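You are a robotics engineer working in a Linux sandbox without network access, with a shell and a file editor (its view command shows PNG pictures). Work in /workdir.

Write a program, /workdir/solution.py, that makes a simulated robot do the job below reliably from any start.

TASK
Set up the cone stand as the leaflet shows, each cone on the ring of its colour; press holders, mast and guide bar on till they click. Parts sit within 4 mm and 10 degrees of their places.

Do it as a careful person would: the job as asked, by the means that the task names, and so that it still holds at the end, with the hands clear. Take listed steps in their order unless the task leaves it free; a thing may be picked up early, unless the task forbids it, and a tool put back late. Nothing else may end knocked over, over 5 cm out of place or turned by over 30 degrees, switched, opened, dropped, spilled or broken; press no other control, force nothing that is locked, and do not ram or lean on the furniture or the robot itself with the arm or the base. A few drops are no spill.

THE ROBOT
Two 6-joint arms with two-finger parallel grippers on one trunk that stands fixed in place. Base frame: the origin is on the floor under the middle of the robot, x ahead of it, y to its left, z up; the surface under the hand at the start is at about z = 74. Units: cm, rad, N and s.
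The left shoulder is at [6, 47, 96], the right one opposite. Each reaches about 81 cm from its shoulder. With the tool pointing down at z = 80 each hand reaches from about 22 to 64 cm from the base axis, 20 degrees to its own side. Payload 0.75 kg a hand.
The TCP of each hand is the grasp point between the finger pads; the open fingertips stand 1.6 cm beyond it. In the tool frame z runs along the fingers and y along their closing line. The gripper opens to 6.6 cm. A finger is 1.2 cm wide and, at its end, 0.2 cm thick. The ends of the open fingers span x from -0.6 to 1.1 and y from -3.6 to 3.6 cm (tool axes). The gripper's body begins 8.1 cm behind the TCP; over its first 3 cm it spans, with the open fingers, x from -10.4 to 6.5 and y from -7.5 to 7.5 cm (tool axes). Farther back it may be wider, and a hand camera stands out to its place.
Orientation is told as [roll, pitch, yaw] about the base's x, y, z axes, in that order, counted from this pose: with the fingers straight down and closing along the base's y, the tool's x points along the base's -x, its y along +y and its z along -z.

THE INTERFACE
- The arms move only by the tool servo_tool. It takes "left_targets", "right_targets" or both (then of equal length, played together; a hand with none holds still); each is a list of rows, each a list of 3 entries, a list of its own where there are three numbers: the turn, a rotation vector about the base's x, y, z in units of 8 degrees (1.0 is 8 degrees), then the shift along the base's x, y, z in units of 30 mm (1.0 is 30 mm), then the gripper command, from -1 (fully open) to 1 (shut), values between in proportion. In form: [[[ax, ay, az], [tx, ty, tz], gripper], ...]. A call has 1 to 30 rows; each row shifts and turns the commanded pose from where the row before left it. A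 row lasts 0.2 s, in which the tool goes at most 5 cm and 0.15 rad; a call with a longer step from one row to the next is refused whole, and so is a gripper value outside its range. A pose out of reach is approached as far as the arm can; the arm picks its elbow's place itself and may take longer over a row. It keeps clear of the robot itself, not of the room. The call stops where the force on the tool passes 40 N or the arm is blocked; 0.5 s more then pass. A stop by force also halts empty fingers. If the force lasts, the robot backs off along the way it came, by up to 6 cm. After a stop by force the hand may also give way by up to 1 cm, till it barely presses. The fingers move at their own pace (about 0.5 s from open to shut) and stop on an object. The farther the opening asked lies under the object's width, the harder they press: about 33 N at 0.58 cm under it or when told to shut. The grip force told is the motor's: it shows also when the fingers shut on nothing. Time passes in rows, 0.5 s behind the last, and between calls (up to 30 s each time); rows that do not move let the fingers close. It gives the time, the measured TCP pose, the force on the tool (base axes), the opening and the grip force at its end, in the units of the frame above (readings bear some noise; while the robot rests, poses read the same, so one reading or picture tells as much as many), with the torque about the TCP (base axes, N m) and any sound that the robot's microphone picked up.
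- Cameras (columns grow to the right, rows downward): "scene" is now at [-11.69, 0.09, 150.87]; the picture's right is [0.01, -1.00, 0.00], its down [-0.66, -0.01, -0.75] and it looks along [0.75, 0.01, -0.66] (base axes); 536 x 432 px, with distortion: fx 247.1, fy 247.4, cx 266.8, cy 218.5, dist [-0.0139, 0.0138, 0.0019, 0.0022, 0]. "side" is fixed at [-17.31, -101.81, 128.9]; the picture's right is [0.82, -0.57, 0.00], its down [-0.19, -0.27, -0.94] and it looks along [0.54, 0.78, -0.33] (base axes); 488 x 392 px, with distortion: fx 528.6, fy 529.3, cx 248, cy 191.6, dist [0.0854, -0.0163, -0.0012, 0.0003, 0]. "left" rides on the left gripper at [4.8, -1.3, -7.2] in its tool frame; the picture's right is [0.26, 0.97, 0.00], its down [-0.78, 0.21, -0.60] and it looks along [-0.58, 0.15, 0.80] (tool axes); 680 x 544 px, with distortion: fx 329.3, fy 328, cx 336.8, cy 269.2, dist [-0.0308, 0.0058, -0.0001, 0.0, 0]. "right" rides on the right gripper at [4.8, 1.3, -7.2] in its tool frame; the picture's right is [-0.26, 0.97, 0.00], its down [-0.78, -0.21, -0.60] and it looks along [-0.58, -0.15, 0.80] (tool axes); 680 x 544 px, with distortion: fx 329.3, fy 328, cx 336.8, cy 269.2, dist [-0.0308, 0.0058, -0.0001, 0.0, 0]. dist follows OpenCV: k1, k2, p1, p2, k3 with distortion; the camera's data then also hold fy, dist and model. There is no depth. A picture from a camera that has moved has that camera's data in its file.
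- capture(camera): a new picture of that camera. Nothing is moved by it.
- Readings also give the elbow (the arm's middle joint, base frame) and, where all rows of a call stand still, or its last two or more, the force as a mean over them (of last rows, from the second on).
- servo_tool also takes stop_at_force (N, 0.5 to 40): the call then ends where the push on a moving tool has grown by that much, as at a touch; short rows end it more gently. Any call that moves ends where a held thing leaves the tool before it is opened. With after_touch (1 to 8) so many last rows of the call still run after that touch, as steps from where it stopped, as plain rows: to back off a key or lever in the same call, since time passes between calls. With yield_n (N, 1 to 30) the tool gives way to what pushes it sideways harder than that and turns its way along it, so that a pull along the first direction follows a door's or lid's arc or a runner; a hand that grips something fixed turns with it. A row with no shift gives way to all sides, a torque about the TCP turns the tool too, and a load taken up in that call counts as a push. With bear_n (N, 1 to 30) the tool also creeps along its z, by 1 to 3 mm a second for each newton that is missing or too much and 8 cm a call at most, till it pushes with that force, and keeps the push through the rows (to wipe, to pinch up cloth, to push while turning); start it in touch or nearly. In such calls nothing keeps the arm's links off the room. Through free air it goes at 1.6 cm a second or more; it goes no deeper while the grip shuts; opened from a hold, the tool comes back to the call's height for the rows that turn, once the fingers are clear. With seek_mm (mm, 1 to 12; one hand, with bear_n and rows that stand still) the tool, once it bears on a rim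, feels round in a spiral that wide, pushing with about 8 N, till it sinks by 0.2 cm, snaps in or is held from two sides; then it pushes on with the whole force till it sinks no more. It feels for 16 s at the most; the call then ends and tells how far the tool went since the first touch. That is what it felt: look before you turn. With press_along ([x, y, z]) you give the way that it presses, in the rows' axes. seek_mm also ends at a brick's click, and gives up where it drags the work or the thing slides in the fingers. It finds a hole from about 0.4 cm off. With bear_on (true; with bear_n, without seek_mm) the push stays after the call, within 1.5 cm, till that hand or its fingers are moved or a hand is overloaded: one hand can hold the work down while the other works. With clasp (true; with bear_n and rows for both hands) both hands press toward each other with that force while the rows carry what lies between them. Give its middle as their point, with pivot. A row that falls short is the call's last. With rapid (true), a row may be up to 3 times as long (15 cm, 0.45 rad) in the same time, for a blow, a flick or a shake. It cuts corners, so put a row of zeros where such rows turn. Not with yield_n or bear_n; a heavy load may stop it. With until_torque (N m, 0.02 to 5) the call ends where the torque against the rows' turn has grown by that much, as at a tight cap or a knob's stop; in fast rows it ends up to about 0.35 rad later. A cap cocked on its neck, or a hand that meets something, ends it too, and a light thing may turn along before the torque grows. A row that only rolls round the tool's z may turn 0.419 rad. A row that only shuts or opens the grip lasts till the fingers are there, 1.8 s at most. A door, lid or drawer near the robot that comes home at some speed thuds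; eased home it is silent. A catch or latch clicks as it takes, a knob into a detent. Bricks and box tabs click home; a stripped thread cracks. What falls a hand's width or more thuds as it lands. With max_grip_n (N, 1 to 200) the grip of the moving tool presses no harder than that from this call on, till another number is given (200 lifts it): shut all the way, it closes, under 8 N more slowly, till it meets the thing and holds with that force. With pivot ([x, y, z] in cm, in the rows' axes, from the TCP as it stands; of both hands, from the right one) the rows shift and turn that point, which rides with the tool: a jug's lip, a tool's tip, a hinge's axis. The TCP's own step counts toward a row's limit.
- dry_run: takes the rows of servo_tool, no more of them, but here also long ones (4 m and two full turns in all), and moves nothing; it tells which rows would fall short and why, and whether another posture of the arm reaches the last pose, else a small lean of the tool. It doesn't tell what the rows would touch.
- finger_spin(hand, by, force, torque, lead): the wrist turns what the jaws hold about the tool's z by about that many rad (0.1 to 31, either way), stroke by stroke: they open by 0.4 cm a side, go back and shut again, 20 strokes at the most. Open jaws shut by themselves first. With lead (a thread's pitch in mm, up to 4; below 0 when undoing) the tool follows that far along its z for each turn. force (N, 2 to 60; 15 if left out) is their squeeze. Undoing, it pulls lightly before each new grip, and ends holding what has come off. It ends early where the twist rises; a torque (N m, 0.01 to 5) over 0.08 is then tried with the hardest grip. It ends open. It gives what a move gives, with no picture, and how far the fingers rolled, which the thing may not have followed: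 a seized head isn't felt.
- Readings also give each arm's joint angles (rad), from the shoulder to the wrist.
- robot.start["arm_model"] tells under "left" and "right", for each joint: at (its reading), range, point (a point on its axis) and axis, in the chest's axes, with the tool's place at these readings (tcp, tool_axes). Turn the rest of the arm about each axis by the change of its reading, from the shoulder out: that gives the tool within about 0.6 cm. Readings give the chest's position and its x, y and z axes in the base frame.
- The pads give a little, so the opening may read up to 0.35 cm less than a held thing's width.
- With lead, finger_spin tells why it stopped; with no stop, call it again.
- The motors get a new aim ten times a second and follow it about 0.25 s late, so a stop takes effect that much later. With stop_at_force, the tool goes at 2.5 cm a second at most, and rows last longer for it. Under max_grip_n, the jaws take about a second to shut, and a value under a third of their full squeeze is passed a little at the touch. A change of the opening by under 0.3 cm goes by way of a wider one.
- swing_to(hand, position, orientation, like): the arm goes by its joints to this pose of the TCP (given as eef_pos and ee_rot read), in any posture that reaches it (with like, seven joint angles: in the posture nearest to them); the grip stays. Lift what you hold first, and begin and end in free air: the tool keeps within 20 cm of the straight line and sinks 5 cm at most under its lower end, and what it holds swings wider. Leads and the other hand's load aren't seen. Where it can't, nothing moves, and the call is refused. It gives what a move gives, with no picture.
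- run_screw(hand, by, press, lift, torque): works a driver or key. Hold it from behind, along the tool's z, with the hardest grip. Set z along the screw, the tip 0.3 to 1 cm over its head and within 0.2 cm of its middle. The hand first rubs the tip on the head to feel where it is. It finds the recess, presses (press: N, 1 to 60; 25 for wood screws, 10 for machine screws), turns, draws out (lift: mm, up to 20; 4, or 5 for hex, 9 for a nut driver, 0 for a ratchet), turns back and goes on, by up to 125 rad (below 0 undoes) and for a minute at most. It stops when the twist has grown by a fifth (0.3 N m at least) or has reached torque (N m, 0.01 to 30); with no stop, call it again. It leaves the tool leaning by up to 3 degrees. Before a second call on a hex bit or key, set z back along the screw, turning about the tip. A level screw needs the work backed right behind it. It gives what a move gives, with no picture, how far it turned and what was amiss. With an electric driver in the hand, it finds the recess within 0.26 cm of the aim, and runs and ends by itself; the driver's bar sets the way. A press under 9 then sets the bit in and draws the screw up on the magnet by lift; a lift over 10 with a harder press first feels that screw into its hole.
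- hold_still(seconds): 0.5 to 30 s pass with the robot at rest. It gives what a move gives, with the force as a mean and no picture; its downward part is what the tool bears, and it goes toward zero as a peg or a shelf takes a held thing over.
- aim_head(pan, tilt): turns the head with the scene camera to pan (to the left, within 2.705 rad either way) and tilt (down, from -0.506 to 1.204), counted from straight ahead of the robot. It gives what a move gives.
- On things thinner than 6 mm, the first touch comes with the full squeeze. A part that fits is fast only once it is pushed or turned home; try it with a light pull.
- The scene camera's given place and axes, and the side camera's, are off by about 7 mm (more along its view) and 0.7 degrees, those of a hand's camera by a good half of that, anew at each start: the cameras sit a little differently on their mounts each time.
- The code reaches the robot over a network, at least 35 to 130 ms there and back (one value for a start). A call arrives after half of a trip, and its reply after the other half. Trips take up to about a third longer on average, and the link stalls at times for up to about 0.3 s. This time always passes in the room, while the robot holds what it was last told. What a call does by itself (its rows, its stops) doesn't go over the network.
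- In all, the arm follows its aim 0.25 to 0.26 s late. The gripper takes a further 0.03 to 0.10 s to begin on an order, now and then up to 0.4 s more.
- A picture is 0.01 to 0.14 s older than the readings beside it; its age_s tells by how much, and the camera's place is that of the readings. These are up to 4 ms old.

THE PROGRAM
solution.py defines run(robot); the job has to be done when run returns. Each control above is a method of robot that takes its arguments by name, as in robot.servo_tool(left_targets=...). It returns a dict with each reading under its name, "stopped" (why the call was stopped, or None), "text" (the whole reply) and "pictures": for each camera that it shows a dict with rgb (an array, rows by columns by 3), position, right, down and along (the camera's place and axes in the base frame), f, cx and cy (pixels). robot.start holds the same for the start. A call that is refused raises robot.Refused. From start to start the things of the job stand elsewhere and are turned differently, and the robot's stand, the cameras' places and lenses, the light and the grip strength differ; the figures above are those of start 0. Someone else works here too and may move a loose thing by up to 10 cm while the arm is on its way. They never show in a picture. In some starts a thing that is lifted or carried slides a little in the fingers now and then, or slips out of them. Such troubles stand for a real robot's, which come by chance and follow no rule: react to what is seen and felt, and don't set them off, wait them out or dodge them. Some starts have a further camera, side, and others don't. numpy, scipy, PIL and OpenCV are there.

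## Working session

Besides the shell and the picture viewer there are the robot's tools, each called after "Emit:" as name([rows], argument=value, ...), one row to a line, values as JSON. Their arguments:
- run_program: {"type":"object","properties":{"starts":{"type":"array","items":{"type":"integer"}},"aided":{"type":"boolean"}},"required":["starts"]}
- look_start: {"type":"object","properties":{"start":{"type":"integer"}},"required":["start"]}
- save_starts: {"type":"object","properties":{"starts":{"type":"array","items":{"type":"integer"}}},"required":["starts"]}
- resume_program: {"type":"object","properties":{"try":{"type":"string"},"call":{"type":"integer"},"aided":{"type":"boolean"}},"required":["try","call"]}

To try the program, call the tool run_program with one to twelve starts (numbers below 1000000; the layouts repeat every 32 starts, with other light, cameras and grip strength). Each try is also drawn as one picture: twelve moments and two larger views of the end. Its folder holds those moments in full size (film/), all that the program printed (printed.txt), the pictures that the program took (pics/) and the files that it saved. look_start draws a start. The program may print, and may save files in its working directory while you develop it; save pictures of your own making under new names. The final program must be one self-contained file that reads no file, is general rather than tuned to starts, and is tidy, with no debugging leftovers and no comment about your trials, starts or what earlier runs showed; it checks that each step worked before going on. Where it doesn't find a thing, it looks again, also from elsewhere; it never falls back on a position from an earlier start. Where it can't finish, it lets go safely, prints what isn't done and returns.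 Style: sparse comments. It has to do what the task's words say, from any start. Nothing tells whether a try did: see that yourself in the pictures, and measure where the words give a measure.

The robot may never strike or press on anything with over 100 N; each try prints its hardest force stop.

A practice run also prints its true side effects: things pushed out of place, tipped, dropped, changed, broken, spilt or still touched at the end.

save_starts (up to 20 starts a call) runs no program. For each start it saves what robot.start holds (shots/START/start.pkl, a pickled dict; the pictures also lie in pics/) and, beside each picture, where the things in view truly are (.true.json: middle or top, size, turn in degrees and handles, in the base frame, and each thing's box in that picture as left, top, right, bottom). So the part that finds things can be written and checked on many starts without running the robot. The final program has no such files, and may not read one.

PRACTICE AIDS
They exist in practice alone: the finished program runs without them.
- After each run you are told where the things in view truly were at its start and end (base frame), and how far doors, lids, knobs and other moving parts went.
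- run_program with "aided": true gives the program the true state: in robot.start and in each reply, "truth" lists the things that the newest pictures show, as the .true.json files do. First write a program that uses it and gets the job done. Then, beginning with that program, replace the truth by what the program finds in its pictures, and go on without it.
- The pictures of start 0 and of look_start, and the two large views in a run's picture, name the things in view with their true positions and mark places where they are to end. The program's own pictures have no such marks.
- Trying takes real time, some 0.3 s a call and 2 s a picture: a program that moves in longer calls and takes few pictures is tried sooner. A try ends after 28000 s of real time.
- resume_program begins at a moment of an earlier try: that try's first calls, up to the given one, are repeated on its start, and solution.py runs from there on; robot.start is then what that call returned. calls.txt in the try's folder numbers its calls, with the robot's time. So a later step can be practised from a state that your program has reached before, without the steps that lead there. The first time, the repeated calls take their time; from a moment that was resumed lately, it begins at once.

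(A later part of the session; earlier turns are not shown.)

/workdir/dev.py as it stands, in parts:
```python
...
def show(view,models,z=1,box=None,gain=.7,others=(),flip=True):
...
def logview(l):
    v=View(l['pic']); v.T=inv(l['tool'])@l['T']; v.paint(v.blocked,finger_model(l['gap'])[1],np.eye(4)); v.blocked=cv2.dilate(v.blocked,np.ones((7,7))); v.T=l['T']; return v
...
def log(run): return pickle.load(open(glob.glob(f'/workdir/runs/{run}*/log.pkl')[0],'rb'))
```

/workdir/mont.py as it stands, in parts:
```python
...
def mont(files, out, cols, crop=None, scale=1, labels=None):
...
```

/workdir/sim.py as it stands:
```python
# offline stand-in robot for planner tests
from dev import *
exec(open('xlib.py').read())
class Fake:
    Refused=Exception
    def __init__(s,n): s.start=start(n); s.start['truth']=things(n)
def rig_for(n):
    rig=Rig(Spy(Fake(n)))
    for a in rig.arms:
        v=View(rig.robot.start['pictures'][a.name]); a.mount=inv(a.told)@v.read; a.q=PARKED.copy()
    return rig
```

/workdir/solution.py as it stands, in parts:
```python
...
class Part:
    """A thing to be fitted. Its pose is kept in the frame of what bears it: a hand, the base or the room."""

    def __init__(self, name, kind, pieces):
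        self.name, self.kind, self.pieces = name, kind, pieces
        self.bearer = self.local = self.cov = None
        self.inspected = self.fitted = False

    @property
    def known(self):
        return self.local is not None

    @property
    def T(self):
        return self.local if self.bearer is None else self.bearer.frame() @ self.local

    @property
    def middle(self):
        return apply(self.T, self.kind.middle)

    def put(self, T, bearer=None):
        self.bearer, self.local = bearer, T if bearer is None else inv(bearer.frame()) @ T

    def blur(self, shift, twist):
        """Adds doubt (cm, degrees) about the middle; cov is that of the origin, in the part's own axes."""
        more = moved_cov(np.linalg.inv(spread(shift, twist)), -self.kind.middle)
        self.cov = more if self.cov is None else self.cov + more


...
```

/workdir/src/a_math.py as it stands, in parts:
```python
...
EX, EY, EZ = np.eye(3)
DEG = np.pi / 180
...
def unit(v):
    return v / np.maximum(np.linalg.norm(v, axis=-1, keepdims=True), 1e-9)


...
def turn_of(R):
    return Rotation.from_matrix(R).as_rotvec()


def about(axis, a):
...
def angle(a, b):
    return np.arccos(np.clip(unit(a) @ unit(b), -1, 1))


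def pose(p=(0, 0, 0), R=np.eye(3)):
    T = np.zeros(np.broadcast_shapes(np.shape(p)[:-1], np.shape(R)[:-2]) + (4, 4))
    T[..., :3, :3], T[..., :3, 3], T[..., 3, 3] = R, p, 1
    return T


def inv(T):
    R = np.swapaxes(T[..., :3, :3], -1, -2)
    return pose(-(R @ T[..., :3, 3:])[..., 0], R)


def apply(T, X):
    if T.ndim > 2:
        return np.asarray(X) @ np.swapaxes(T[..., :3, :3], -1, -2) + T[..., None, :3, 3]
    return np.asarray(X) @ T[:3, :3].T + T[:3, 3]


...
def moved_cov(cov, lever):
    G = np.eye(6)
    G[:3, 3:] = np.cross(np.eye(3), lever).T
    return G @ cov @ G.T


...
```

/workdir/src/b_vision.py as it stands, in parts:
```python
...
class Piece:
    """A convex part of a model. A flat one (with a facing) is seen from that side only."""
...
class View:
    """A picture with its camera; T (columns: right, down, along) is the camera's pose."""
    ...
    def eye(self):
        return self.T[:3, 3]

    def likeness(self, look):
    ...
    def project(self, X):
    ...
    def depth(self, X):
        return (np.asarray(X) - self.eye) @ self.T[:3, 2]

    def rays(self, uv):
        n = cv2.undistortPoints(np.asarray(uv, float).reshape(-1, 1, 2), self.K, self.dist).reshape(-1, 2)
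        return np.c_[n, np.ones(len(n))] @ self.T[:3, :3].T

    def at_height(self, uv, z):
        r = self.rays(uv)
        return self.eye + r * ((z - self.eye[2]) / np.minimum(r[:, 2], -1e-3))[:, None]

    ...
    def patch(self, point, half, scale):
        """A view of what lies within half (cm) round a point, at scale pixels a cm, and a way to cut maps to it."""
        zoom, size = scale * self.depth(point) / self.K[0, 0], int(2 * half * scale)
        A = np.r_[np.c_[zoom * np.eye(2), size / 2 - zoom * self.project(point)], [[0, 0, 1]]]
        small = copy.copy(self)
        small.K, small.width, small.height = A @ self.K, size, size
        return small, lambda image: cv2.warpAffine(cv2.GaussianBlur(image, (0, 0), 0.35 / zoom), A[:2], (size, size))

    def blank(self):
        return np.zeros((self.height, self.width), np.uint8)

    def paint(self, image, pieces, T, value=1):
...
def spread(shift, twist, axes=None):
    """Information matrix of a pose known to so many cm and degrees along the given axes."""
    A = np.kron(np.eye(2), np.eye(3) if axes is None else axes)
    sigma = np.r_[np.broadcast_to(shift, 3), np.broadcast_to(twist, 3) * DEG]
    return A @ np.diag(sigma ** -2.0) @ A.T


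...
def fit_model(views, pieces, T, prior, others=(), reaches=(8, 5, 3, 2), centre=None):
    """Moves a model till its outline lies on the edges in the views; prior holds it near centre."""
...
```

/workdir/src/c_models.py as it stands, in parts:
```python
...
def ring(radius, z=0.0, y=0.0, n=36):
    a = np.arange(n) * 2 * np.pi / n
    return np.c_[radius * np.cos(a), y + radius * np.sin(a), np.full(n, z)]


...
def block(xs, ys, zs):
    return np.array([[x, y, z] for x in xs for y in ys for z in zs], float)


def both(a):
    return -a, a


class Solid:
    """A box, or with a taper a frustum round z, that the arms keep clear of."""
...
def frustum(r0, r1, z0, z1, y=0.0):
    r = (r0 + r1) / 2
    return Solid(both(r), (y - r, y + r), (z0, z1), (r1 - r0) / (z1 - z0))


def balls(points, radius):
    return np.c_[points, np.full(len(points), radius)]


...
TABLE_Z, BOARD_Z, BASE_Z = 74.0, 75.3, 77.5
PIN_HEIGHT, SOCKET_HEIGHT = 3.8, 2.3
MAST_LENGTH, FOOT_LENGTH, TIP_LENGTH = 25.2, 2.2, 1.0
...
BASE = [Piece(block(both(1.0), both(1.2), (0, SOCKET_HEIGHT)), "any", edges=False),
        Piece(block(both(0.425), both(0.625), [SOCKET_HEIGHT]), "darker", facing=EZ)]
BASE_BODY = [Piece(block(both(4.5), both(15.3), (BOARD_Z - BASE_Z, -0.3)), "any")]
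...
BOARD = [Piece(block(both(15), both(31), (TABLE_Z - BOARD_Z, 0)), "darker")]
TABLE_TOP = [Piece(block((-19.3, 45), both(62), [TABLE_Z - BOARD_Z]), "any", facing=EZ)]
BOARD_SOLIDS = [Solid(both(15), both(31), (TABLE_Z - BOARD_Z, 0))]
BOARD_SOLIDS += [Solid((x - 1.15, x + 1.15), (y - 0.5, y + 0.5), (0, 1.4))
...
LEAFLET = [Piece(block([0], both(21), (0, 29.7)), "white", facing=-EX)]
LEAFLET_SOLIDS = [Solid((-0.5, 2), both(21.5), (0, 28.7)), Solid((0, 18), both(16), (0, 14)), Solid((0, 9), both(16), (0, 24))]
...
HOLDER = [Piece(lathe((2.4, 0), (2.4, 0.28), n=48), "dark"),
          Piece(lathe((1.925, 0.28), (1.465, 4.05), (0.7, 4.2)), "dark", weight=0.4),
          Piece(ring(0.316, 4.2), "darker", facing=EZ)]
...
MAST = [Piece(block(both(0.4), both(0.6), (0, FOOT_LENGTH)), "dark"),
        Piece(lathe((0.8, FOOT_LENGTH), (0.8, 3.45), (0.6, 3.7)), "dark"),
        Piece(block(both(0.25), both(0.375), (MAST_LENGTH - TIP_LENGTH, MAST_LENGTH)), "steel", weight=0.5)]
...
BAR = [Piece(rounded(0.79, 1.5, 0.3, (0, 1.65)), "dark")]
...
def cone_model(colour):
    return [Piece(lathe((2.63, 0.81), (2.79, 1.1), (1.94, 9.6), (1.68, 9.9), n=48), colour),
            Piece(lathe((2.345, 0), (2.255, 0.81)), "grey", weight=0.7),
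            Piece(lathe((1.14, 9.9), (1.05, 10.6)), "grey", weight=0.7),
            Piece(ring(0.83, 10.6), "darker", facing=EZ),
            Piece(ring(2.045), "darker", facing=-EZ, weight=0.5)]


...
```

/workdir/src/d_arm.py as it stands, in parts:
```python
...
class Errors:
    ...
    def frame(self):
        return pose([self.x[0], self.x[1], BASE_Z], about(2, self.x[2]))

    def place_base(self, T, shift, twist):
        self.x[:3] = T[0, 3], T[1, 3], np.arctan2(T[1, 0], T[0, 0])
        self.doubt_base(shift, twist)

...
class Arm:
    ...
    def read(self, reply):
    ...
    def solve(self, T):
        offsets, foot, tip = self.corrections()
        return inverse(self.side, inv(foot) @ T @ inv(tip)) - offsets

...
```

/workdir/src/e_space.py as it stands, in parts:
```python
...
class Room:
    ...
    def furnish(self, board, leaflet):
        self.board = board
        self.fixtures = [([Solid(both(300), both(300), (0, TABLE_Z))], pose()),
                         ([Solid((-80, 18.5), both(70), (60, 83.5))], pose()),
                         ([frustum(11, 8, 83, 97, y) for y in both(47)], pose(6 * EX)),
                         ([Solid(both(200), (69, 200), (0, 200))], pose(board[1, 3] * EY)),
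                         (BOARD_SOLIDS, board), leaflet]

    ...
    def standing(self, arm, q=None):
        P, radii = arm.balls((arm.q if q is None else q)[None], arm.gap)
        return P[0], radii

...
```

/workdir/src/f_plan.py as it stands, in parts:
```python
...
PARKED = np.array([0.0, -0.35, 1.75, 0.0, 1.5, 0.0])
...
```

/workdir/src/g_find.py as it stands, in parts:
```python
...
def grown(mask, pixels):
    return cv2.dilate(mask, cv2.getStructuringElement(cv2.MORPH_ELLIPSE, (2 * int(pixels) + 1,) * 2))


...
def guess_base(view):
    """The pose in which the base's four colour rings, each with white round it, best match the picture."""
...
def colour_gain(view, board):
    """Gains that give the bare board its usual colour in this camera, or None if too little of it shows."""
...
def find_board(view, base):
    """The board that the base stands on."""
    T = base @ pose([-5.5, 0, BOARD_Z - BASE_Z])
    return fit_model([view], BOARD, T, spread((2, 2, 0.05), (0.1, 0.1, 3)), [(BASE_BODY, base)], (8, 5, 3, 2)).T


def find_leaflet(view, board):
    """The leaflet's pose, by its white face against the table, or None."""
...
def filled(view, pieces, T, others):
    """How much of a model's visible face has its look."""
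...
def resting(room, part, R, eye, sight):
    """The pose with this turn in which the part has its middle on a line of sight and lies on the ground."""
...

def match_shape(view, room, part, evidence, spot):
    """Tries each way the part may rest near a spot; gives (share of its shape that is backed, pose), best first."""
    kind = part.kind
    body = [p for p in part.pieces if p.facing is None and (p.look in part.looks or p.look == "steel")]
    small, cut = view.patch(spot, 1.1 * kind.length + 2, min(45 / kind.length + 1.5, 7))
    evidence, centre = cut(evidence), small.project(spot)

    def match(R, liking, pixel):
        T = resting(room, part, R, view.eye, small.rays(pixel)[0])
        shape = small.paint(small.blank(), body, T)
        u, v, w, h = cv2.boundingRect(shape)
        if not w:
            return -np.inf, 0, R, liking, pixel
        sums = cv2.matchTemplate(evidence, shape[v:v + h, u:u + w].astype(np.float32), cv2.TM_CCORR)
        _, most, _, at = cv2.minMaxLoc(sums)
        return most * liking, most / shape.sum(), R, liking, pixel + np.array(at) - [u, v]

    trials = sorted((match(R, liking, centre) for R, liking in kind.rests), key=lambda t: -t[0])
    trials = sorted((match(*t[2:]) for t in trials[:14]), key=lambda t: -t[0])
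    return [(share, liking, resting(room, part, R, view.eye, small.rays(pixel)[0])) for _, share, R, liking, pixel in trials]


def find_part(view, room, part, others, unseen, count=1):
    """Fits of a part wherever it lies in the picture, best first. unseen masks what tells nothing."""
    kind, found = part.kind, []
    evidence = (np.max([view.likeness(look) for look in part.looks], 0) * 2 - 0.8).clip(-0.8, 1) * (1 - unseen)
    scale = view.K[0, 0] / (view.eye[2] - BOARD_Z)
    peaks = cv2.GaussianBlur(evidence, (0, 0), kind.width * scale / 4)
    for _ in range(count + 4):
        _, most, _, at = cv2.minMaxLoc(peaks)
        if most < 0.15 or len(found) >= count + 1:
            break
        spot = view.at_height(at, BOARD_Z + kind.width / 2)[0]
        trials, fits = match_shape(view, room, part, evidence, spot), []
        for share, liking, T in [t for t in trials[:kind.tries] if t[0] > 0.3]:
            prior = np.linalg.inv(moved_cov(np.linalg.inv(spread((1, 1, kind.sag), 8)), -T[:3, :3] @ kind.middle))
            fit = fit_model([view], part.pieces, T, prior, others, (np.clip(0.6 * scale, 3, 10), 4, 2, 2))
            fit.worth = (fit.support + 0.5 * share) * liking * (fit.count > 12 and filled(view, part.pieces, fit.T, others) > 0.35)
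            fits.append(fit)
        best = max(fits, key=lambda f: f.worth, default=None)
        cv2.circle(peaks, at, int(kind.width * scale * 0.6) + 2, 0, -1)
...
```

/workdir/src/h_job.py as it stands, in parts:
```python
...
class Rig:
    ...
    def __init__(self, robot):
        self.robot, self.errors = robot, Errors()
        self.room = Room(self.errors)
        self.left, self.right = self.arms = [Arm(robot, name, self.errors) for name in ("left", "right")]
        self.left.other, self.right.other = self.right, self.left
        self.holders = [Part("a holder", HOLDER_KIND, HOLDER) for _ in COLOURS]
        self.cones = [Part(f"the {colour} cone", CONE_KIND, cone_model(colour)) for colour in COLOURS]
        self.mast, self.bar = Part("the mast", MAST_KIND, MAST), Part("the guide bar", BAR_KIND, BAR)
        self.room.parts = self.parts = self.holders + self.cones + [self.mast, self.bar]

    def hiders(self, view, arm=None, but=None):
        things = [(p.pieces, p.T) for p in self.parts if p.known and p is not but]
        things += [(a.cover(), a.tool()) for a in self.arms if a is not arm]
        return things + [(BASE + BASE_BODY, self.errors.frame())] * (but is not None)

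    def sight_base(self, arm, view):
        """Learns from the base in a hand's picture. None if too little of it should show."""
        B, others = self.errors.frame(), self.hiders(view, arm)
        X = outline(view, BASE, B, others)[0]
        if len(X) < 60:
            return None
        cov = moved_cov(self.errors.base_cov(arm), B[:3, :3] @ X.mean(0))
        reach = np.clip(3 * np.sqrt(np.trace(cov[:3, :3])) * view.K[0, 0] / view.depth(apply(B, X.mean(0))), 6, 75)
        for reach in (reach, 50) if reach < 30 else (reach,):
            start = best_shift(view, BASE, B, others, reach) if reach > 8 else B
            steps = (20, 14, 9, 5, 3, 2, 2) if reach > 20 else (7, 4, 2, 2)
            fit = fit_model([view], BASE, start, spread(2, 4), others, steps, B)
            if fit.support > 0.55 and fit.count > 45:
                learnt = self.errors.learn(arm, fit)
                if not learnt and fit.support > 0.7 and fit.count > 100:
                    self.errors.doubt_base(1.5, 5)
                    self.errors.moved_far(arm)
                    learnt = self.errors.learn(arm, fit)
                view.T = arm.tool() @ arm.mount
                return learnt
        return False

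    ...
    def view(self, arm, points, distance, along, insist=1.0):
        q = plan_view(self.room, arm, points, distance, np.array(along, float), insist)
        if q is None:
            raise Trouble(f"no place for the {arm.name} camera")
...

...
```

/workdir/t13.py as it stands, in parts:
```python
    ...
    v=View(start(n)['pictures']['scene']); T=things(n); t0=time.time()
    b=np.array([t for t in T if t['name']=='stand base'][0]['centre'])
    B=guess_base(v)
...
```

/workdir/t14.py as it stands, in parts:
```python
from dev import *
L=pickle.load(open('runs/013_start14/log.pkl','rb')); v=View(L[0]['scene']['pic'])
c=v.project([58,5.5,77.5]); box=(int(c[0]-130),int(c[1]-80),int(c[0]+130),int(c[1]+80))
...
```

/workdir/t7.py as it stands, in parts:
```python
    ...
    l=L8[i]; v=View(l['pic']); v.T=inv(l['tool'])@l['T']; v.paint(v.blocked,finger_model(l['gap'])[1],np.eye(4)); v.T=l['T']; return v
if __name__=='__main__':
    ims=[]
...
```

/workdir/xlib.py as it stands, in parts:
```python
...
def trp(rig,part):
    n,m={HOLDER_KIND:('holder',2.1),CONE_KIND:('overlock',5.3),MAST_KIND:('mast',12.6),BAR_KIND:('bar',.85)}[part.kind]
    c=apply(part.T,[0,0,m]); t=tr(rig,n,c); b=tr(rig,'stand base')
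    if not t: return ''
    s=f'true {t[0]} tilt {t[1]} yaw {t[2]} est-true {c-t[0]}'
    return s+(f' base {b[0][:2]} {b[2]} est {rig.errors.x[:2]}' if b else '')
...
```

```bash
cd /workdir && cat > src/c_parts.py <<'EOF'


# ---------------------------------------------------------------- parts and the ways to grip them

PINCH = np.array([0.29, 0, 0.7])


class Kind:
    """A kind of part. Grips are tool poses in the part's frame, turns its symmetries, rests the ways it may lie."""

    def __init__(self, solids, shell, middle, width, length, turns, entry, openings, rests, pinches, clicks=True):
        self.solids, self.shell, self.middle = solids, shell, np.array(middle, float)
        self.width, self.length, self.entry, self.clicks = width, length, entry, clicks
        self.turns, self.round = pose(R=about(2, np.arange(turns) * 2 * np.pi / turns)), turns > 2
        self.wide, self.narrow = openings
        self.rests = [(about(2, heading * DEG) @ about(1, tilt * DEG) @ about(2, roll * DEG), liking)
                      for headings, tilt, roll, liking in rests for heading in headings]
        points, ways, closings, widths, likings = (np.array(a * 2, float) for a in map(list, zip(*pinches)))
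        closings[len(pinches):] *= -1
        R = np.stack([np.cross(closings, ways), closings, ways], -1)
        self.grips, self.widths, self.likings = pose(points - R @ PINCH, R), widths, likings

    def differ(self, A, B):
        """The angle between two turns of the part, its symmetries aside."""
        if self.round:
            return angle(A[:, 2], B[:, 2])
        return min(np.linalg.norm(turn_of(A @ T[:3, :3] @ B.T)) for T in self.turns)


def round_pinch(height, slant, width, liking, heading=0, short=0.0):
    """A pinch on the axis, or so far short of it; slant (degrees) is the fingers' angle from straight down it."""
    R = about(2, heading * DEG)
    return height * EZ - short * R @ EX, R @ about(1, -slant * DEG) @ -EZ, R @ EY, width, liking


def mast_pinches():
    return [round_pinch(z, slant, 1.0, -((z - 11) / 8) ** 2 - ((slant - 65) / 60) ** 2 - 3 * short, heading, short)
            for z in (9, 11.5, 14, 16.5, 19) for heading in range(0, 180, 15)
            for slants, short in (((35, 45, 55, 65, 75, 90, 110), 0), ((55, 70, 90), 0.5)) for slant in slants]


def bar_pinches():
    pinches = []
    for y, width, z in ((0, 1.6, 1.05), (2.6, 1.3, 1.25), (3.4, 1.3, 1.25), (6.4, 1.3, 1.25), (10.2, 1.3, 1.25)):
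        for side in (1, -1) if y else (1,):
            for slant in range(-60, 61, 10):
                way, liking = about(0, slant * DEG) @ -EZ, -0.3 * y - abs(slant) / 200
                pinches += [([0, side * y, z], way, EX, width, liking),
                            ([0, side * y, z if y else 0.45], -way, EX, width, liking - 1)]
                if slant % 20 == 0:
                    across = about(2, slant * DEG) @ EX
                    pinches.append(([0, side * y, z], across, EZ, 0.67, liking - 0.3) if y else
                                   ([-0.3, 0, 0.85], across, EZ, 1.65, liking - 1))
    return pinches


HOLDER_KIND = Kind(
    solids=[frustum(2.4, 2.4, 0, 0.28), frustum(1.93, 1.45, 0.28, 4.2)],
    shell=balls(np.r_[ring(2, 0.3, n=10), ring(1.3, 2.2, n=6), ring(1.1, 3.8, n=6)], 0.45),
    middle=[0, 0, 1.9], width=3.6, length=5.5, turns=24, entry=PIN_HEIGHT, openings=(5.8, 5.0),
    rests=[([0], 0, 0, 1), (range(0, 360, 45), 15, 0, 0.96), (range(0, 360, 30), 29, 0, 0.96),
           (range(0, 360, 20), 103.5, 0, 0.88), ([0], 180, 0, 0.85)],
    pinches=[round_pinch(2.2, slant, 3.4, -((slant - 33) / 35) ** 2)
             for slant in (0, 15, 25, 35, 42, 49, 56, 65, 90, 115, 140, 170)])

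CONE_KIND = Kind(
    solids=[frustum(2.35, 2.35, 0, 0.8), frustum(2.82, 1.92, 0.8, 9.9), frustum(1.15, 1.05, 9.9, 10.6)],
    shell=balls(np.concatenate([ring(2.2 - 0.1 * z, z, n=9) for z in (0.6, 3, 5.5, 8, 10)]), 0.65),
    middle=[0, 0, 4.9], width=4.8, length=11, turns=24, entry=3.9, openings=(6.6, 6.2), clicks=False,
    rests=[([0], 0, 0, 1), (range(0, 360, 45), 16, 0, 0.92), (range(0, 360, 10), 95.7, 0, 0.98)],
    pinches=[round_pinch(z, slant, 5.8 - 0.2 * z, -((z - 6.3) / 3.5) ** 2 - ((slant - 50) / 70) ** 2)
             for z in (3.5, 5, 6.5, 8.3) for slant in (0, 20, 35, 45, 55, 65, 75, 85, 100, 115, 130)])

MAST_KIND = Kind(
    solids=[frustum(0.8, 0.8, 0, 3.7), frustum(0.5, 0.5, 3.7, MAST_LENGTH)],
    shell=balls(np.linspace(0.5, MAST_LENGTH - 0.5, 20)[:, None] * EZ, 0.7),
    middle=[0, 0, MAST_LENGTH / 2], width=1.2, length=MAST_LENGTH, turns=2, entry=FOOT_LENGTH, openings=(3.4, 3.0),
    rests=[(range(0, 360, 3), 90, 90, 1)], pinches=mast_pinches())

BAR_KIND = Kind(
    solids=[Solid(both(0.8), both(1.5), (0, 1.65)), Solid(both(0.65), both(13), (0.85, 1.65))],
    shell=np.r_[balls(np.linspace(-12.5, 12.5, 20)[:, None] * EY + 1.2 * EZ, 0.6), balls(block([0], both(0.8), [0.6]), 0.8)],
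    middle=[0, 0, 1.2], width=1.4, length=26, turns=2, entry=TIP_LENGTH, openings=(3.6, 3.4),
    rests=[(range(0, 180, 3), 0, 0, 1), (range(0, 180, 3), 180, 0, 0.97), (range(0, 360, 3), 90, 0, 0.9)],
    pinches=bar_pinches())


class Part:
    """A thing to be fitted. Its pose is kept in the frame of what bears it: a hand, the base or the room."""

    def __init__(self, name, kind, pieces, looks):
        self.name, self.kind, self.pieces, self.looks = name, kind, pieces, looks
        self.bearer = self.local = self.cov = self.seat = None
        self.inspected = self.fitted = False

    @property
    def known(self):
        return self.local is not None

    @property
    def T(self):
        return self.local if self.bearer is None else self.bearer.frame() @ self.local

    @property
    def middle(self):
        return apply(self.T, self.kind.middle)

    def put(self, T, bearer=None):
        self.bearer, self.local = bearer, T if bearer is None else inv(bearer.frame()) @ T

    def blur(self, shift, twist):
        """Adds doubt (cm, degrees) about the middle; cov is that of the origin, in the part's own axes."""
        more = moved_cov(np.linalg.inv(spread(shift, twist)), -self.kind.middle)
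        self.cov = more if self.cov is None else self.cov + more

    def forget(self):
        self.bearer = self.local = self.cov = None
        self.inspected = self.fitted = False
EOF
python3 - <<'EOF'
p='/workdir/src/g_find.py'; s=open(p).read()
a=s.index("def match_shape"); 
s=s[:a]+'''def match_shape(view, room, part, evidence, spot):
    """The ways a part may rest near a spot that best cover the evidence: (share that is backed, liking, pose)."""
    kind = part.kind
    body = [p for p in part.pieces if p.facing is None and p.look != "grey"]
    small, cut = view.patch(spot, 1.05 * kind.length + 1, min(45 / kind.length + 1.5, 7))
    evidence, centre = cut(evidence), small.project(spot)
    placed = lambda R, pixel: resting(room, part, R, view.eye, small.rays(pixel)[0])

    def match(R, liking, pixel):
        shape = small.paint(small.blank(), body, placed(R, pixel))
        u, v, w, h = cv2.boundingRect(shape)
        if not w:
            return -np.inf, 0, R, liking, pixel
        sums = cv2.matchTemplate(evidence, shape[v:v + h, u:u + w].astype(np.float32), cv2.TM_CCORR)
        _, most, _, at = cv2.minMaxLoc(sums)
        return most * liking, most / shape.sum(), R, liking, pixel + np.array(at) - [u, v]

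    chosen = []
    for trial in sorted((match(R, liking, centre) for R, liking in kind.rests), key=lambda t: -t[0]):
        if len(chosen) < 5 and all(kind.differ(trial[2], other[2]) > 0.24 for other in chosen):
            chosen.append(trial)
    chosen = [match(*trial[2:]) for trial in chosen]
    most = max(trial[0] for trial in chosen)
    return [(share, liking, placed(R, pixel)) for score, share, R, liking, pixel in chosen if score > 0.7 * most]


def find_part(view, room, part, others, unseen, count=1):
    """Fits of a part wherever it lies in the picture, best first. unseen masks what tells nothing."""
    kind, found = part.kind, []
    evidence = (np.max([view.likeness(look) for look in part.looks], 0) * 1.7 - 0.7) * (unseen == 0)
    scale = view.K[0, 0] / (view.eye[2] - BOARD_Z)
    peaks = cv2.GaussianBlur(evidence, (0, 0), kind.width * scale / 4)
    for _ in range(count + 5):
        _, most, _, at = cv2.minMaxLoc(peaks)
        if most < 0.1 or sum(fit.worth > 1.1 for fit in found) >= count:
            break
        fits = []
        for share, liking, T in match_shape(view, room, part, evidence, view.at_height(at, BOARD_Z + kind.width / 2)[0]):
            if share > 0.25:
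                cov = np.linalg.inv(spread((1, 1, 0.4 if kind.round else 1), 7))
                prior = np.linalg.inv(moved_cov(cov, -T[:3, :3] @ kind.middle))
                fit = fit_model([view], part.pieces, T, prior, others, (np.clip(0.8 * scale, 3, 10), 4, 3, 2, 2))
                fit.share=share; fit.fill=filled(view, part.pieces, fit.T, others)
                if fit.count > 12 and filled(view, part.pieces, fit.T, others) > 0.35:
                    fit.worth = (fit.support + 0.5 * share) * liking
                    fits.append(fit)
        best = max(fits, key=lambda fit: fit.worth, default=None)
        cv2.circle(peaks, at, int(max(kind.width, 4) * scale * 0.6), 0, -1)
        if best and best.worth > 0.65:
            best.rivals=sorted([f.worth for f in fits],reverse=True)[1:]
            found.append(best)
            taken = grown(view.paint(view.blank(), part.pieces, best.T), 0.5 * scale + 1) > 0
            peaks[taken], evidence[taken] = 0, np.minimum(evidence[taken], 0)
    return sorted(found, key=lambda fit: -fit.worth)[:count]
'''
open(p,'w').write(s)

p='/workdir/src/h_job.py'; s=open(p).read()
s=s.replace('''HOLDER_KIND, HOLDER) for''','''HOLDER_KIND, HOLDER, ["dark"]) for''').replace("cone_model(colour)) for","cone_model(colour), [colour]) for").replace('MAST_KIND, MAST)','MAST_KIND, MAST, ["dark", "grey"])').replace('BAR_KIND, BAR)','BAR_KIND, BAR, ["dark"])')
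s=s.replace('''    def sight_base(self''','''    def unseen(self, view, arm, part):
        """Masks what is no table, or shows something known that might be taken for the part."""
        mask, B = view.blank(), self.errors.frame()
        alike = [p for p in BASE if p.look in part.looks + ["any", "darker"]] + BASE_BODY * ("grey" in part.looks)
        things = [(p.pieces, p.T) for p in self.parts if p.known and p is not part]
        for pieces, T in things + [(alike, B), (LEAFLET, self.room.leaflet)]:
            view.paint(mask, pieces, T)
        for a in self.arms:
            centres, radii = self.room.standing(a)
            for centre, radius in list(zip(centres, radii))[-7 if a is arm else 0:]:
                if view.depth(centre) > radius:
                    at, size = view.project(centre).clip(-9e3, 9e3), (radius + 1) * view.K[0, 0] / view.depth(centre)
                    cv2.circle(mask, tuple(at.astype(int).tolist()), int(size), 1, -1)
        pixels = np.stack(np.meshgrid(np.arange(0, view.width, 4), np.arange(0, view.height, 4)), -1)
        ground = apply(inv(self.room.board), view.at_height(pixels, TABLE_Z)).reshape(*pixels.shape[:2], 3)
        beside = (ground[..., 0] < -19.3) | (ground[..., 0] > 50) | (np.abs(ground[..., 1]) > 66)
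        beside = cv2.resize(beside.astype(np.uint8), None, fx=4, fy=4)[:view.height, :view.width]
        return grown(mask, 0.3 * view.K[0, 0] / (view.eye[2] - BOARD_Z) + 1.5) | view.blocked | beside

    def sight_base(self''')
open(p,'w').write(s)

p='/workdir/src/e_space.py'; s=open(p).read()
s=s.replace("self.board = board\n","self.board, self.leaflet = board, leaflet\n").replace("(BOARD_SOLIDS, board), leaflet]","(BOARD_SOLIDS, board), (LEAFLET_SOLIDS, leaflet)]")
open(p,'w').write(s)
p='/workdir/src/c_models.py'; s=open(p).read()
s=s.replace('''TABLE_TOP = [Piece(block((-19.3, 45), both(62), [TABLE_Z - BOARD_Z]), "any", facing=EZ)]\n''','')
open(p,'w').write(s)
EOF
cat > t16.py <<'EOF'
from sim import *
RUNS={int(f.split('start')[1]):f for f in sorted(glob.glob('runs/01[34]_start*'))}
MID={HOLDER_KIND:('holder',2.1),CONE_KIND:('overlock',5.3),MAST_KIND:('mast',12.6),BAR_KIND:('bar',.85)}
def scene_rig(n):
    L=pickle.load(open(RUNS[n]+'/log.pkl','rb')); rig=rig_for(n); pic=L[0]['scene']['pic']
    v=View(pic); B=guess_base(v); v=View(pic,colour_gain(v,find_board(v,B)))
    f=fit_model([v],BASE,B,spread((1,1,.05),(.1,.1,3)),(),(3,2,2)); B=f.T; board=find_board(v,B); leaf=find_leaflet(v,board)
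    rig.errors.place_base(B,1.5,1); rig.room.furnish(board,leaf); return rig,v,L,f
def report(rig,n,part,fit,off):
    name,m=MID[part.kind]; c=apply(fit.T,[0,0,m])-off
    t=min([t for t in things(n) if name in t['name']],key=lambda t:np.linalg.norm(c-t['centre']))
    tilt=np.degrees(np.arccos(fit.T[2,2])); e=c-t['centre']; bad=np.linalg.norm(e)>1.5 or abs(tilt-t['tilt'])>10
    return bad,f"{part.name:16s} err {e} tilt {tilt:.0f}/{t['tilt']} sup {fit.support:.2f} sh {fit.share:.2f} fill {fit.fill:.2f} w {fit.worth:.2f} {np.round(fit.rivals[:2],2)} n {fit.count}"
def seek(rig,v,arm,n,off,verbose):
    for group in [[c] for c in rig.cones]+[[rig.bar],[rig.mast],rig.holders]:
        p=group[0]; t0=time.time(); fits=find_part(v,rig.room,p,rig.hiders(v,arm,p),rig.unseen(v,arm,p),len(group))
        if len(fits)<len(group) and (arm is None or verbose): print('    MISSING',p.name,len(fits))
        for p,f in zip(group,fits):
            p.put(f.T); bad,txt=report(rig,n,p,f,off)
            if bad or verbose: print('    ','BAD' if bad else '   ',txt,f'{time.time()-t0:.1f}s')
if __name__=='__main__':
    ims=[]; ns=[int(a) for a in sys.argv[1].split(',')] if len(sys.argv)>1 else sorted(RUNS)
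    for n in ns:
        rig,v,L,f=scene_rig(n); b=np.array([t for t in things(n) if t['name']=='stand base'][0]['centre']); off=np.r_[f.T[:2,3]-b[:2],0]
        lf=[t for t in things(n) if 'leaf' in t['name']]; LF=rig.room.leaflet; t0=time.time()
        print(n,f'base sup {f.support:.2f} gain',v.gain,'board',(inv(f.T)@rig.room.board)[:2,3],'leaf',LF[:2,3]+9.65*unit(LF[:2,0])-off[:2],round(np.degrees(np.arctan2(LF[1,0],LF[0,0]))-90),round(np.degrees(np.arccos(LF[2,2]))),lf and (lf[0]['centre'],lf[0]['yaw']))
        seek(rig,v,None,n,off,len(ns)<3)
        ims.append(show(v,[(BOARD,rig.room.board),(LEAFLET,LF)]+[(p.pieces,p.T) for p in rig.parts if p.known],2.4,(b+[3,0,0],270,180),1,flip=False))
    mont(ims[:9],'v/a.png',3,labels=ns)
EOF
time python3 t16.py
```

```text
0 base sup 0.58 gain [0.95 0.97 0.98] board [-6.08  0.2 ] leaf [84.6   2.05] -92 28 []
    MISSING the guide bar 0
     BAD the mast         err [-5.39 10.88 -0.33] tilt 90/90 sup 0.62 sh 0.30 fill 0.91 w 0.76 [] n 32 0.7s
    MISSING a holder 2
     BAD a holder         err [-1.25  0.09  0.57] tilt 14/0 sup 0.70 sh 0.69 fill 0.96 w 1.00 [] n 14 0.4s
1 base sup 0.59 gain [0.86 0.84 0.81] board [-5.66  0.21] leaf [67.12 -2.55] -92 27 ([65.8, -2.5, 87.3], -91.0)
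    MISSING the yellow cone 0
     BAD the blue cone    err [ 2.99  0.21 -3.03] tilt 96/0 sup 0.54 sh 0.38 fill 0.68 w 0.71 [0.71 0.6 ] n 14 0.1s
     BAD the guide bar    err [-6.73 15.81 -1.16] tilt 1/0 sup 0.26 sh 1.00 fill 0.99 w 0.76 [0.72 0.69] n 18 1.6s
     BAD the mast         err [-11.78  50.05  -1.34] tilt 86/90 sup 0.50 sh 1.00 fill 0.67 w 1.00 [] n 24 0.9s
    MISSING a holder 0
3 base sup 0.78 gain [0.97 1.   1.02] board [-5.62  0.4 ] leaf [74.96  2.34] -89 28 ([74.2, 2.8, 87.3], -88.0)
     BAD the guide bar    err [ 0.55  0.36 -0.13] tilt 179/0 sup 0.73 sh 0.26 fill 0.44 w 0.83 [0.8  0.61] n 54 1.2s
    MISSING the mast 0
     BAD a holder         err [-0.43 -0.8   0.93] tilt 29/0 sup 0.79 sh 0.70 fill 0.99 w 1.09 [1.03 1.03] n 15 0.5s
     BAD a holder         err [-1.44 -0.1   0.33] tilt 27/0 sup 0.70 sh 0.84 fill 0.93 w 1.08 [1.06 1.05] n 14 0.5s
     BAD a holder         err [-1.26  0.13  0.51] tilt 17/0 sup 0.68 sh 0.76 fill 0.97 w 1.02 [1.02 1.02] n 13 0.5s
     BAD a holder         err [-0.66 -0.96  0.95] tilt 29/0 sup 0.70 sh 0.65 fill 0.94 w 0.98 [0.98 0.95] n 14 0.5s
4 base sup 0.74 gain [0.95 0.98 0.99] board [-5.9   0.24] leaf [77.2  -6.01] -92 27 []
    MISSING the blue cone 0
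    MISSING the guide bar 0
     BAD the mast         err [-11.18  23.    -1.73] tilt 90/90 sup 0.80 sh 0.46 fill 0.67 w 1.03 [] n 40 0.7s
     BAD a holder         err [-0.84  0.15  0.53] tilt 13/0 sup 0.81 sh 0.78 fill 1.00 w 1.15 [1.13] n 17 0.6s
     BAD a holder         err [-0.78  0.16  0.93] tilt 29/0 sup 0.75 sh 0.54 fill 0.96 w 0.98 [0.87] n 15 0.6s
     BAD a holder         err [-0.28  0.33  0.65] tilt 15/0 sup 0.70 sh 0.48 fill 0.75 w 0.90 [] n 14 0.6s
5 base sup 0.46 gain [0.93 0.94 0.94] board [-5.81 -0.44] leaf [73.19  1.02] -80 27 ([72.1, 0.6, 87.3], -82.0)
    MISSING the blue cone 0
    MISSING the guide bar 0
     BAD the mast         err [-5.05 -5.24 -0.46] tilt 90/90 sup 0.77 sh 0.41 fill 0.36 w 0.98 [0.95] n 37 0.8s
    MISSING a holder 2
     BAD a holder         err [-1.69 -1.15  0.9 ] tilt 28/0 sup 0.72 sh 0.28 fill 0.59 w 0.83 [] n 13 0.8s
6 base sup 0.41 gain [0.76 0.72 0.68] board [-6.08 -0.24] leaf [85.6  -0.07] -98 27 []
    MISSING the blue cone 0
    MISSING the guide bar 0
    MISSING the mast 0
    MISSING a holder 3
     BAD a holder         err [-1.44 -0.27  0.87] tilt 28/0 sup 0.65 sh 0.72 fill 0.94 w 0.97 [] n 13 0.3s
     BAD a holder         err [-0.68 -0.49  0.92] tilt 28/0 sup 0.74 sh 0.47 fill 0.90 w 0.93 [0.89] n 14 0.3s
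9 base sup 0.40 gain [0.95 1.   1.03] board [-6.08 -0.1 ] leaf [78.32 -0.02] -88 28 ([77.3, -0.7, 87.3], -89.0)
    MISSING the guide bar 0
     BAD the mast         err [ 0.3   9.47 -0.64] tilt 88/90 sup 0.70 sh 0.40 fill 0.98 w 0.90 [] n 35 0.7s
    MISSING a holder 1
     BAD a holder         err [-0.61 -0.26  0.95] tilt 28/0 sup 0.74 sh 0.34 fill 0.70 w 0.87 [0.86] n 14 0.3s
11 base sup 0.47 gain [0.81 0.84 0.92] board [-5.59  0.12] leaf [83.59  3.  ] -83 28 []
    MISSING the yellow cone 0
     BAD the blue cone    err [ 2.66  1.02 -2.95] tilt 95/0 sup 0.56 sh 0.43 fill 0.96 w 0.75 [0.64 0.63] n 15 0.1s
    MISSING the guide bar 0
     BAD the mast         err [ 0.52 -1.92 -0.46] tilt 90/90 sup 0.69 sh 0.35 fill 0.37 w 0.87 [] n 38 0.7s
    MISSING a holder 3
     BAD a holder         err [-0.7  -0.38  0.95] tilt 29/0 sup 0.79 sh 0.58 fill 0.80 w 1.04 [0.94] n 15 0.4s
     BAD a holder         err [-1.32  0.77  0.93] tilt 29/0 sup 0.74 sh 0.46 fill 0.76 w 0.93 [0.86] n 14 0.4s
14 base sup 0.30 gain [0.85 0.93 0.92] board [-5.76 -0.18] leaf [84.95  5.25] -82 27 []
    MISSING the guide bar 0
    MISSING the mast 0
    MISSING a holder 0
17 base sup 0.54 gain [0.89 0.88 0.86] board [-5.83 -0.86] leaf [75.87 -9.47] -85 28 []
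    MISSING the guide bar 0
     BAD the mast         err [-9.44 13.05 -0.6 ] tilt 89/90 sup 0.79 sh 0.37 fill 0.98 w 0.98 [0.81] n 38 0.8s
    MISSING a holder 2
     BAD a holder         err [ 0.08 -0.89  0.53] tilt 14/0 sup 0.74 sh 0.47 fill 0.99 w 0.93 [0.89] n 14 0.8s
20 base sup 0.81 gain [1.05 1.05 1.15] board [-5.49  0.6 ] leaf [73.1   1.13] -92 28 ([72.5, 0.9, 87.3], -92.0)
    MISSING the guide bar 0
     BAD the mast         err [-8.89 12.26 -0.71] tilt 89/90 sup 0.74 sh 0.33 fill 0.58 w 0.91 [] n 37 0.9s
     BAD a holder         err [-1.01 -1.    1.28] tilt 30/20 sup 0.76 sh 0.60 fill 0.97 w 1.02 [0.99 0.94] n 16 0.5s
     BAD a holder         err [-1.46 -0.64  1.  ] tilt 29/0 sup 0.68 sh 0.46 fill 0.76 w 0.88 [] n 13 0.5s
28 base sup 0.55 gain [0.99 0.96 0.91] board [-7.03  0.1 ] leaf [76.74  9.43] -88 27 []
    MISSING the yellow cone 0
    MISSING the guide bar 0
    MISSING the mast 0
    MISSING a holder 3
     BAD a holder         err [-1.13 -0.16  0.91] tilt 28/0 sup 0.72 sh 0.77 fill 0.98 w 1.07 [] n 13 0.9s
     BAD a holder         err [-1.09 -0.19  0.92] tilt 28/0 sup 0.68 sh 0.74 fill 0.96 w 1.01 [0.99] n 13 0.9s
     BAD a holder         err [-0.09  0.23  0.34] tilt 30/0 sup 0.68 sh 0.45 fill 0.76 w 0.87 [] n 13 0.9s
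29 base sup 0.49 gain [0.85 0.84 0.84] board [-5.8   0.56] leaf [75.79  5.96] -88 28 []
    MISSING the yellow cone 0
    MISSING the blue cone 0
    MISSING the guide bar 0
     BAD the mast         err [  1.2  -11.89  -0.78] tilt 87/90 sup 0.65 sh 0.30 fill 0.91 w 0.80 [] n 34 0.7s
    MISSING a holder 2
     BAD a holder         err [-1.41 -0.32  0.94] tilt 29/0 sup 0.74 sh 0.72 fill 0.96 w 1.05 [] n 14 0.6s
     BAD a holder         err [-0.58  0.12  0.92] tilt 29/0 sup 0.70 sh 0.31 fill 0.95 w 0.82 [] n 14 0.6s
real	0m41.775s
user	0m41.498s
sys	0m0.364s
```

View /workdir/v/a.png

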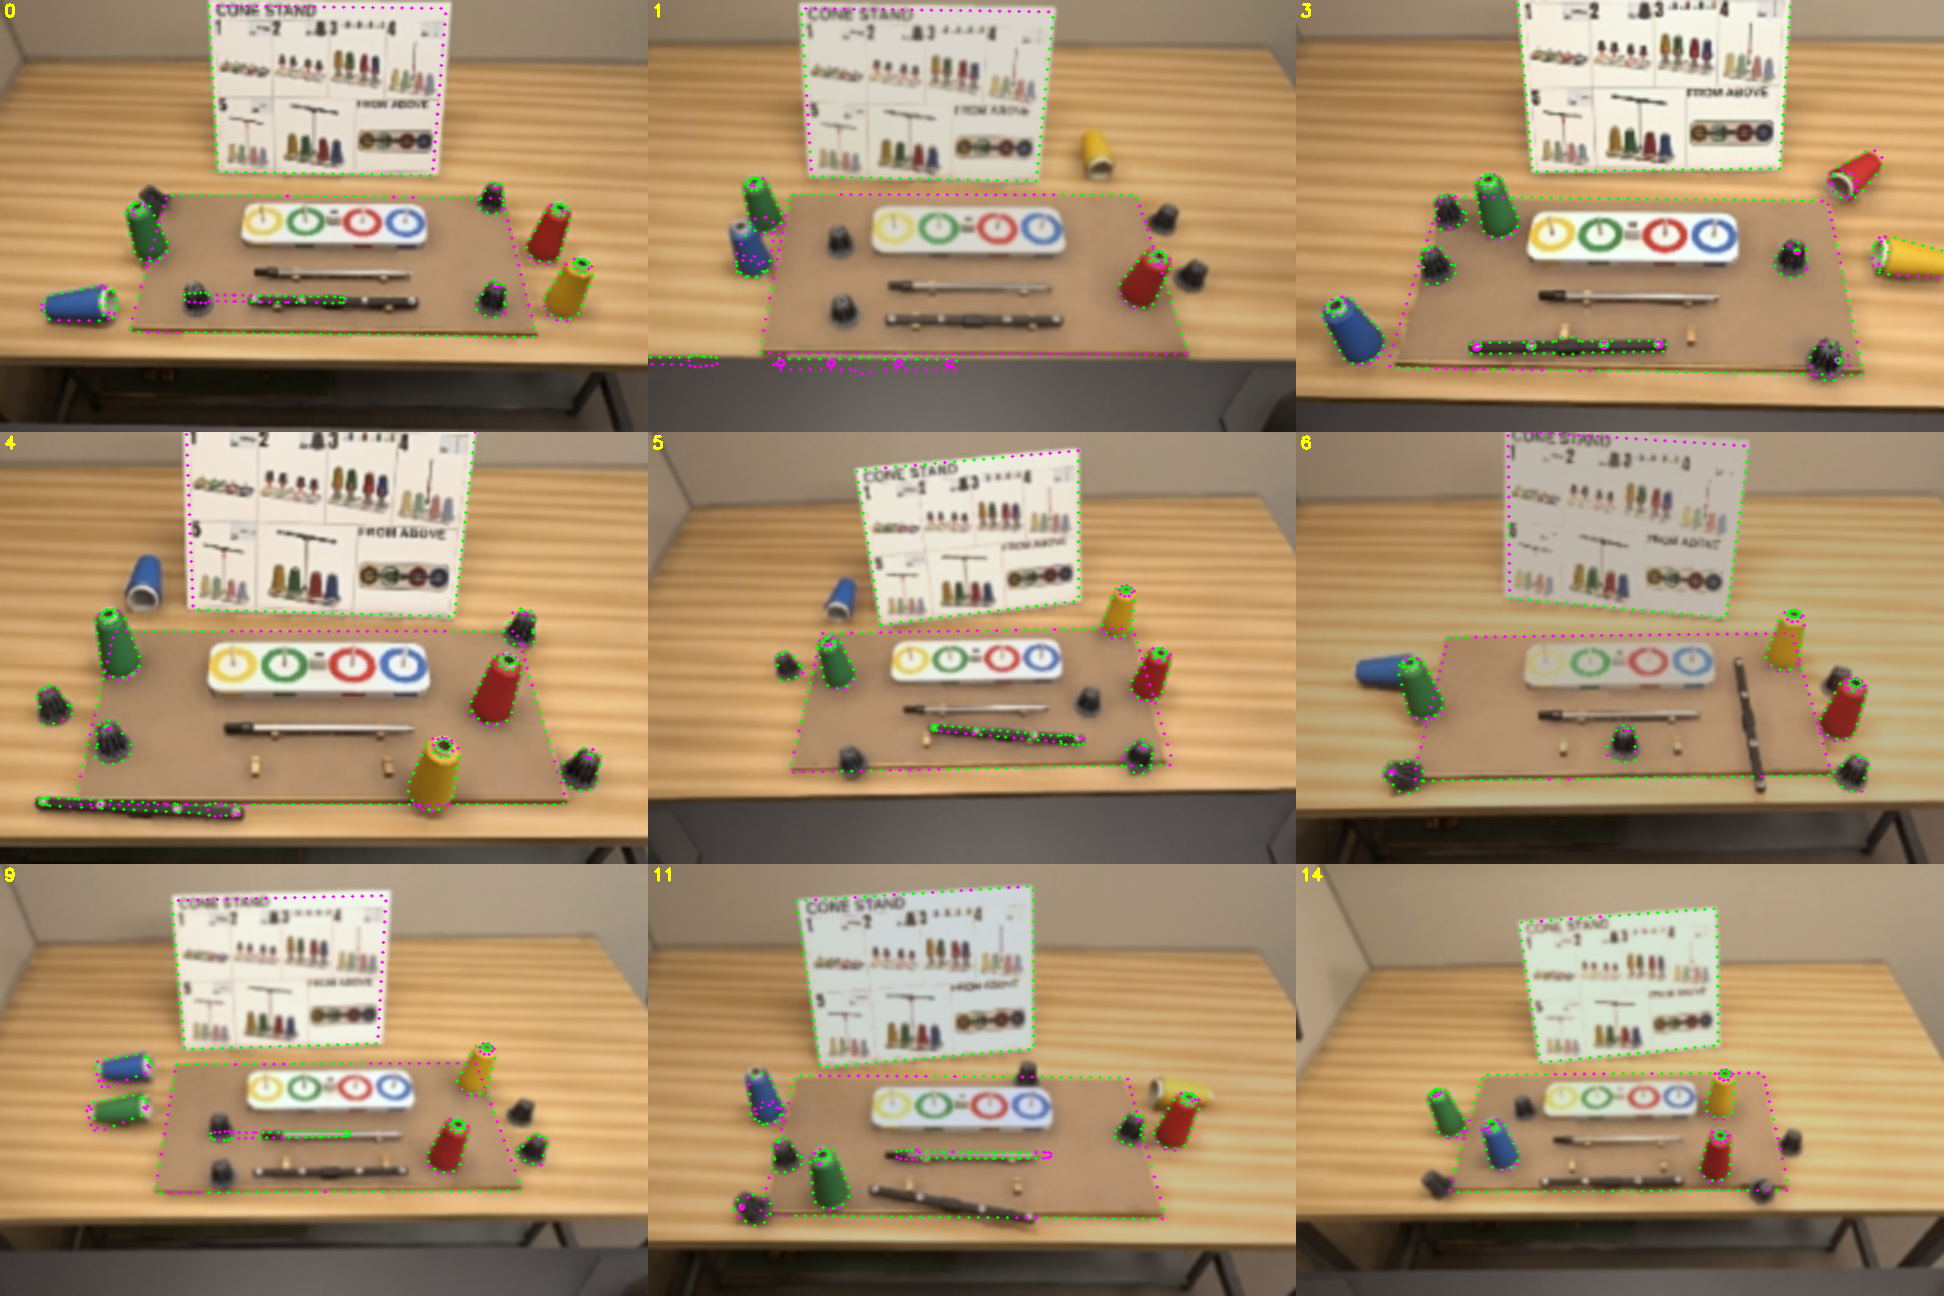

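```bash
cd /workdir && cat > t17.py <<'EOF'
from t16 import *
def hand_views(rig,L):
    for l in L[1:]:
        arm=rig.left if l['cam']=='left' else rig.right
        v0=logview(l); g=colour_gain(v0,rig.room.board); v=View(l['pic'],1. if g is None else g); v.T=v0.T; v.blocked=v0.blocked
        for a in rig.arms: a.q=PARKED.copy()
        arm.q=arm.solve(l['tool']); rig.errors.x[:3]=0; rig.errors.place_base(l['B'],0,0)
        yield arm,v,l
if __name__=='__main__':
    ims=[]; ns=[int(a) for a in sys.argv[1].split(',')] if len(sys.argv)>1 else sorted(RUNS)
    for n in ns:
        rig,v,L,f=scene_rig(n); b=np.array([t for t in things(n) if t['name']=='stand base'][0]['centre'])
        for arm,v,l in hand_views(rig,L):
            for p in rig.parts: p.forget()
            print(n,arm.name,v.gain); off=np.r_[l['B'][:2,3]-b[:2],0]; seek(rig,v,arm,n,off,len(ns)<2); print('    ',' '.join(p.name.split()[1] for p in rig.parts if p.known))
            im=show(v,[(BOARD,rig.room.board)]+[(p.pieces,p.T) for p in rig.parts if p.known],.92,None,1,flip=False)
            m=cv2.resize(rig.unseen(v,arm,rig.bar),im.shape[1::-1])>0; im[m]=im[m]*[1,.7,.7]; ims.append(cv2.rotate(im,cv2.ROTATE_180))
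    mont(ims[:6],'v/a.png',3)
EOF
time python3 t17.py 0,6,29
```

```text
0 left [1.06 1.03 1.04]
     BAD the mast         err [ -5.18 -34.07  -0.35] tilt 91/90 sup 0.54 sh 0.33 fill 1.00 w 0.70 [0.64] n 21 0.7s
     holder holder green red mast guide
0 right [0.98 0.99 1.01]
     holder holder yellow green red guide
6 left [0.84 0.83 0.8 ]
     BAD the red cone     err [0.19 2.14 1.25] tilt 4/0 sup 0.50 sh 0.64 fill 1.00 w 0.82 [0.74 0.67] n 26 0.1s
     BAD a holder         err [0.35 1.4  0.52] tilt 10/0 sup 0.84 sh 0.61 fill 0.99 w 1.10 [0.95 0.92] n 32 0.5s
     BAD a holder         err [0.44 3.24 1.86] tilt 30/0 sup 0.81 sh 0.30 fill 0.98 w 0.93 [] n 13 0.5s
     holder holder holder holder green red blue
6 right [1.07 1.04 1.01]
     BAD the mast         err [ -5.68 -19.89  -0.49] tilt 89/90 sup 0.71 sh 0.33 fill 0.50 w 0.87 [0.82] n 65 0.8s
     holder holder yellow green red mast
29 left [1.08 1.03 1.03]
     BAD a holder         err [0.61 0.74 0.53] tilt 10/0 sup 0.89 sh 0.38 fill 1.00 w 1.04 [1.04 0.91] n 16 0.4s
     holder holder yellow green blue guide
29 right [0.97 0.96 0.97]
     BAD the guide bar    err [ 0.04 -0.74 -0.23] tilt 3/180 sup 0.89 sh 0.32 fill 0.91 w 1.05 [0.94 0.68] n 100 1.3s
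     holder holder guide
real	0m18.426s
user	0m18.399s
sys	0m0.192s
```

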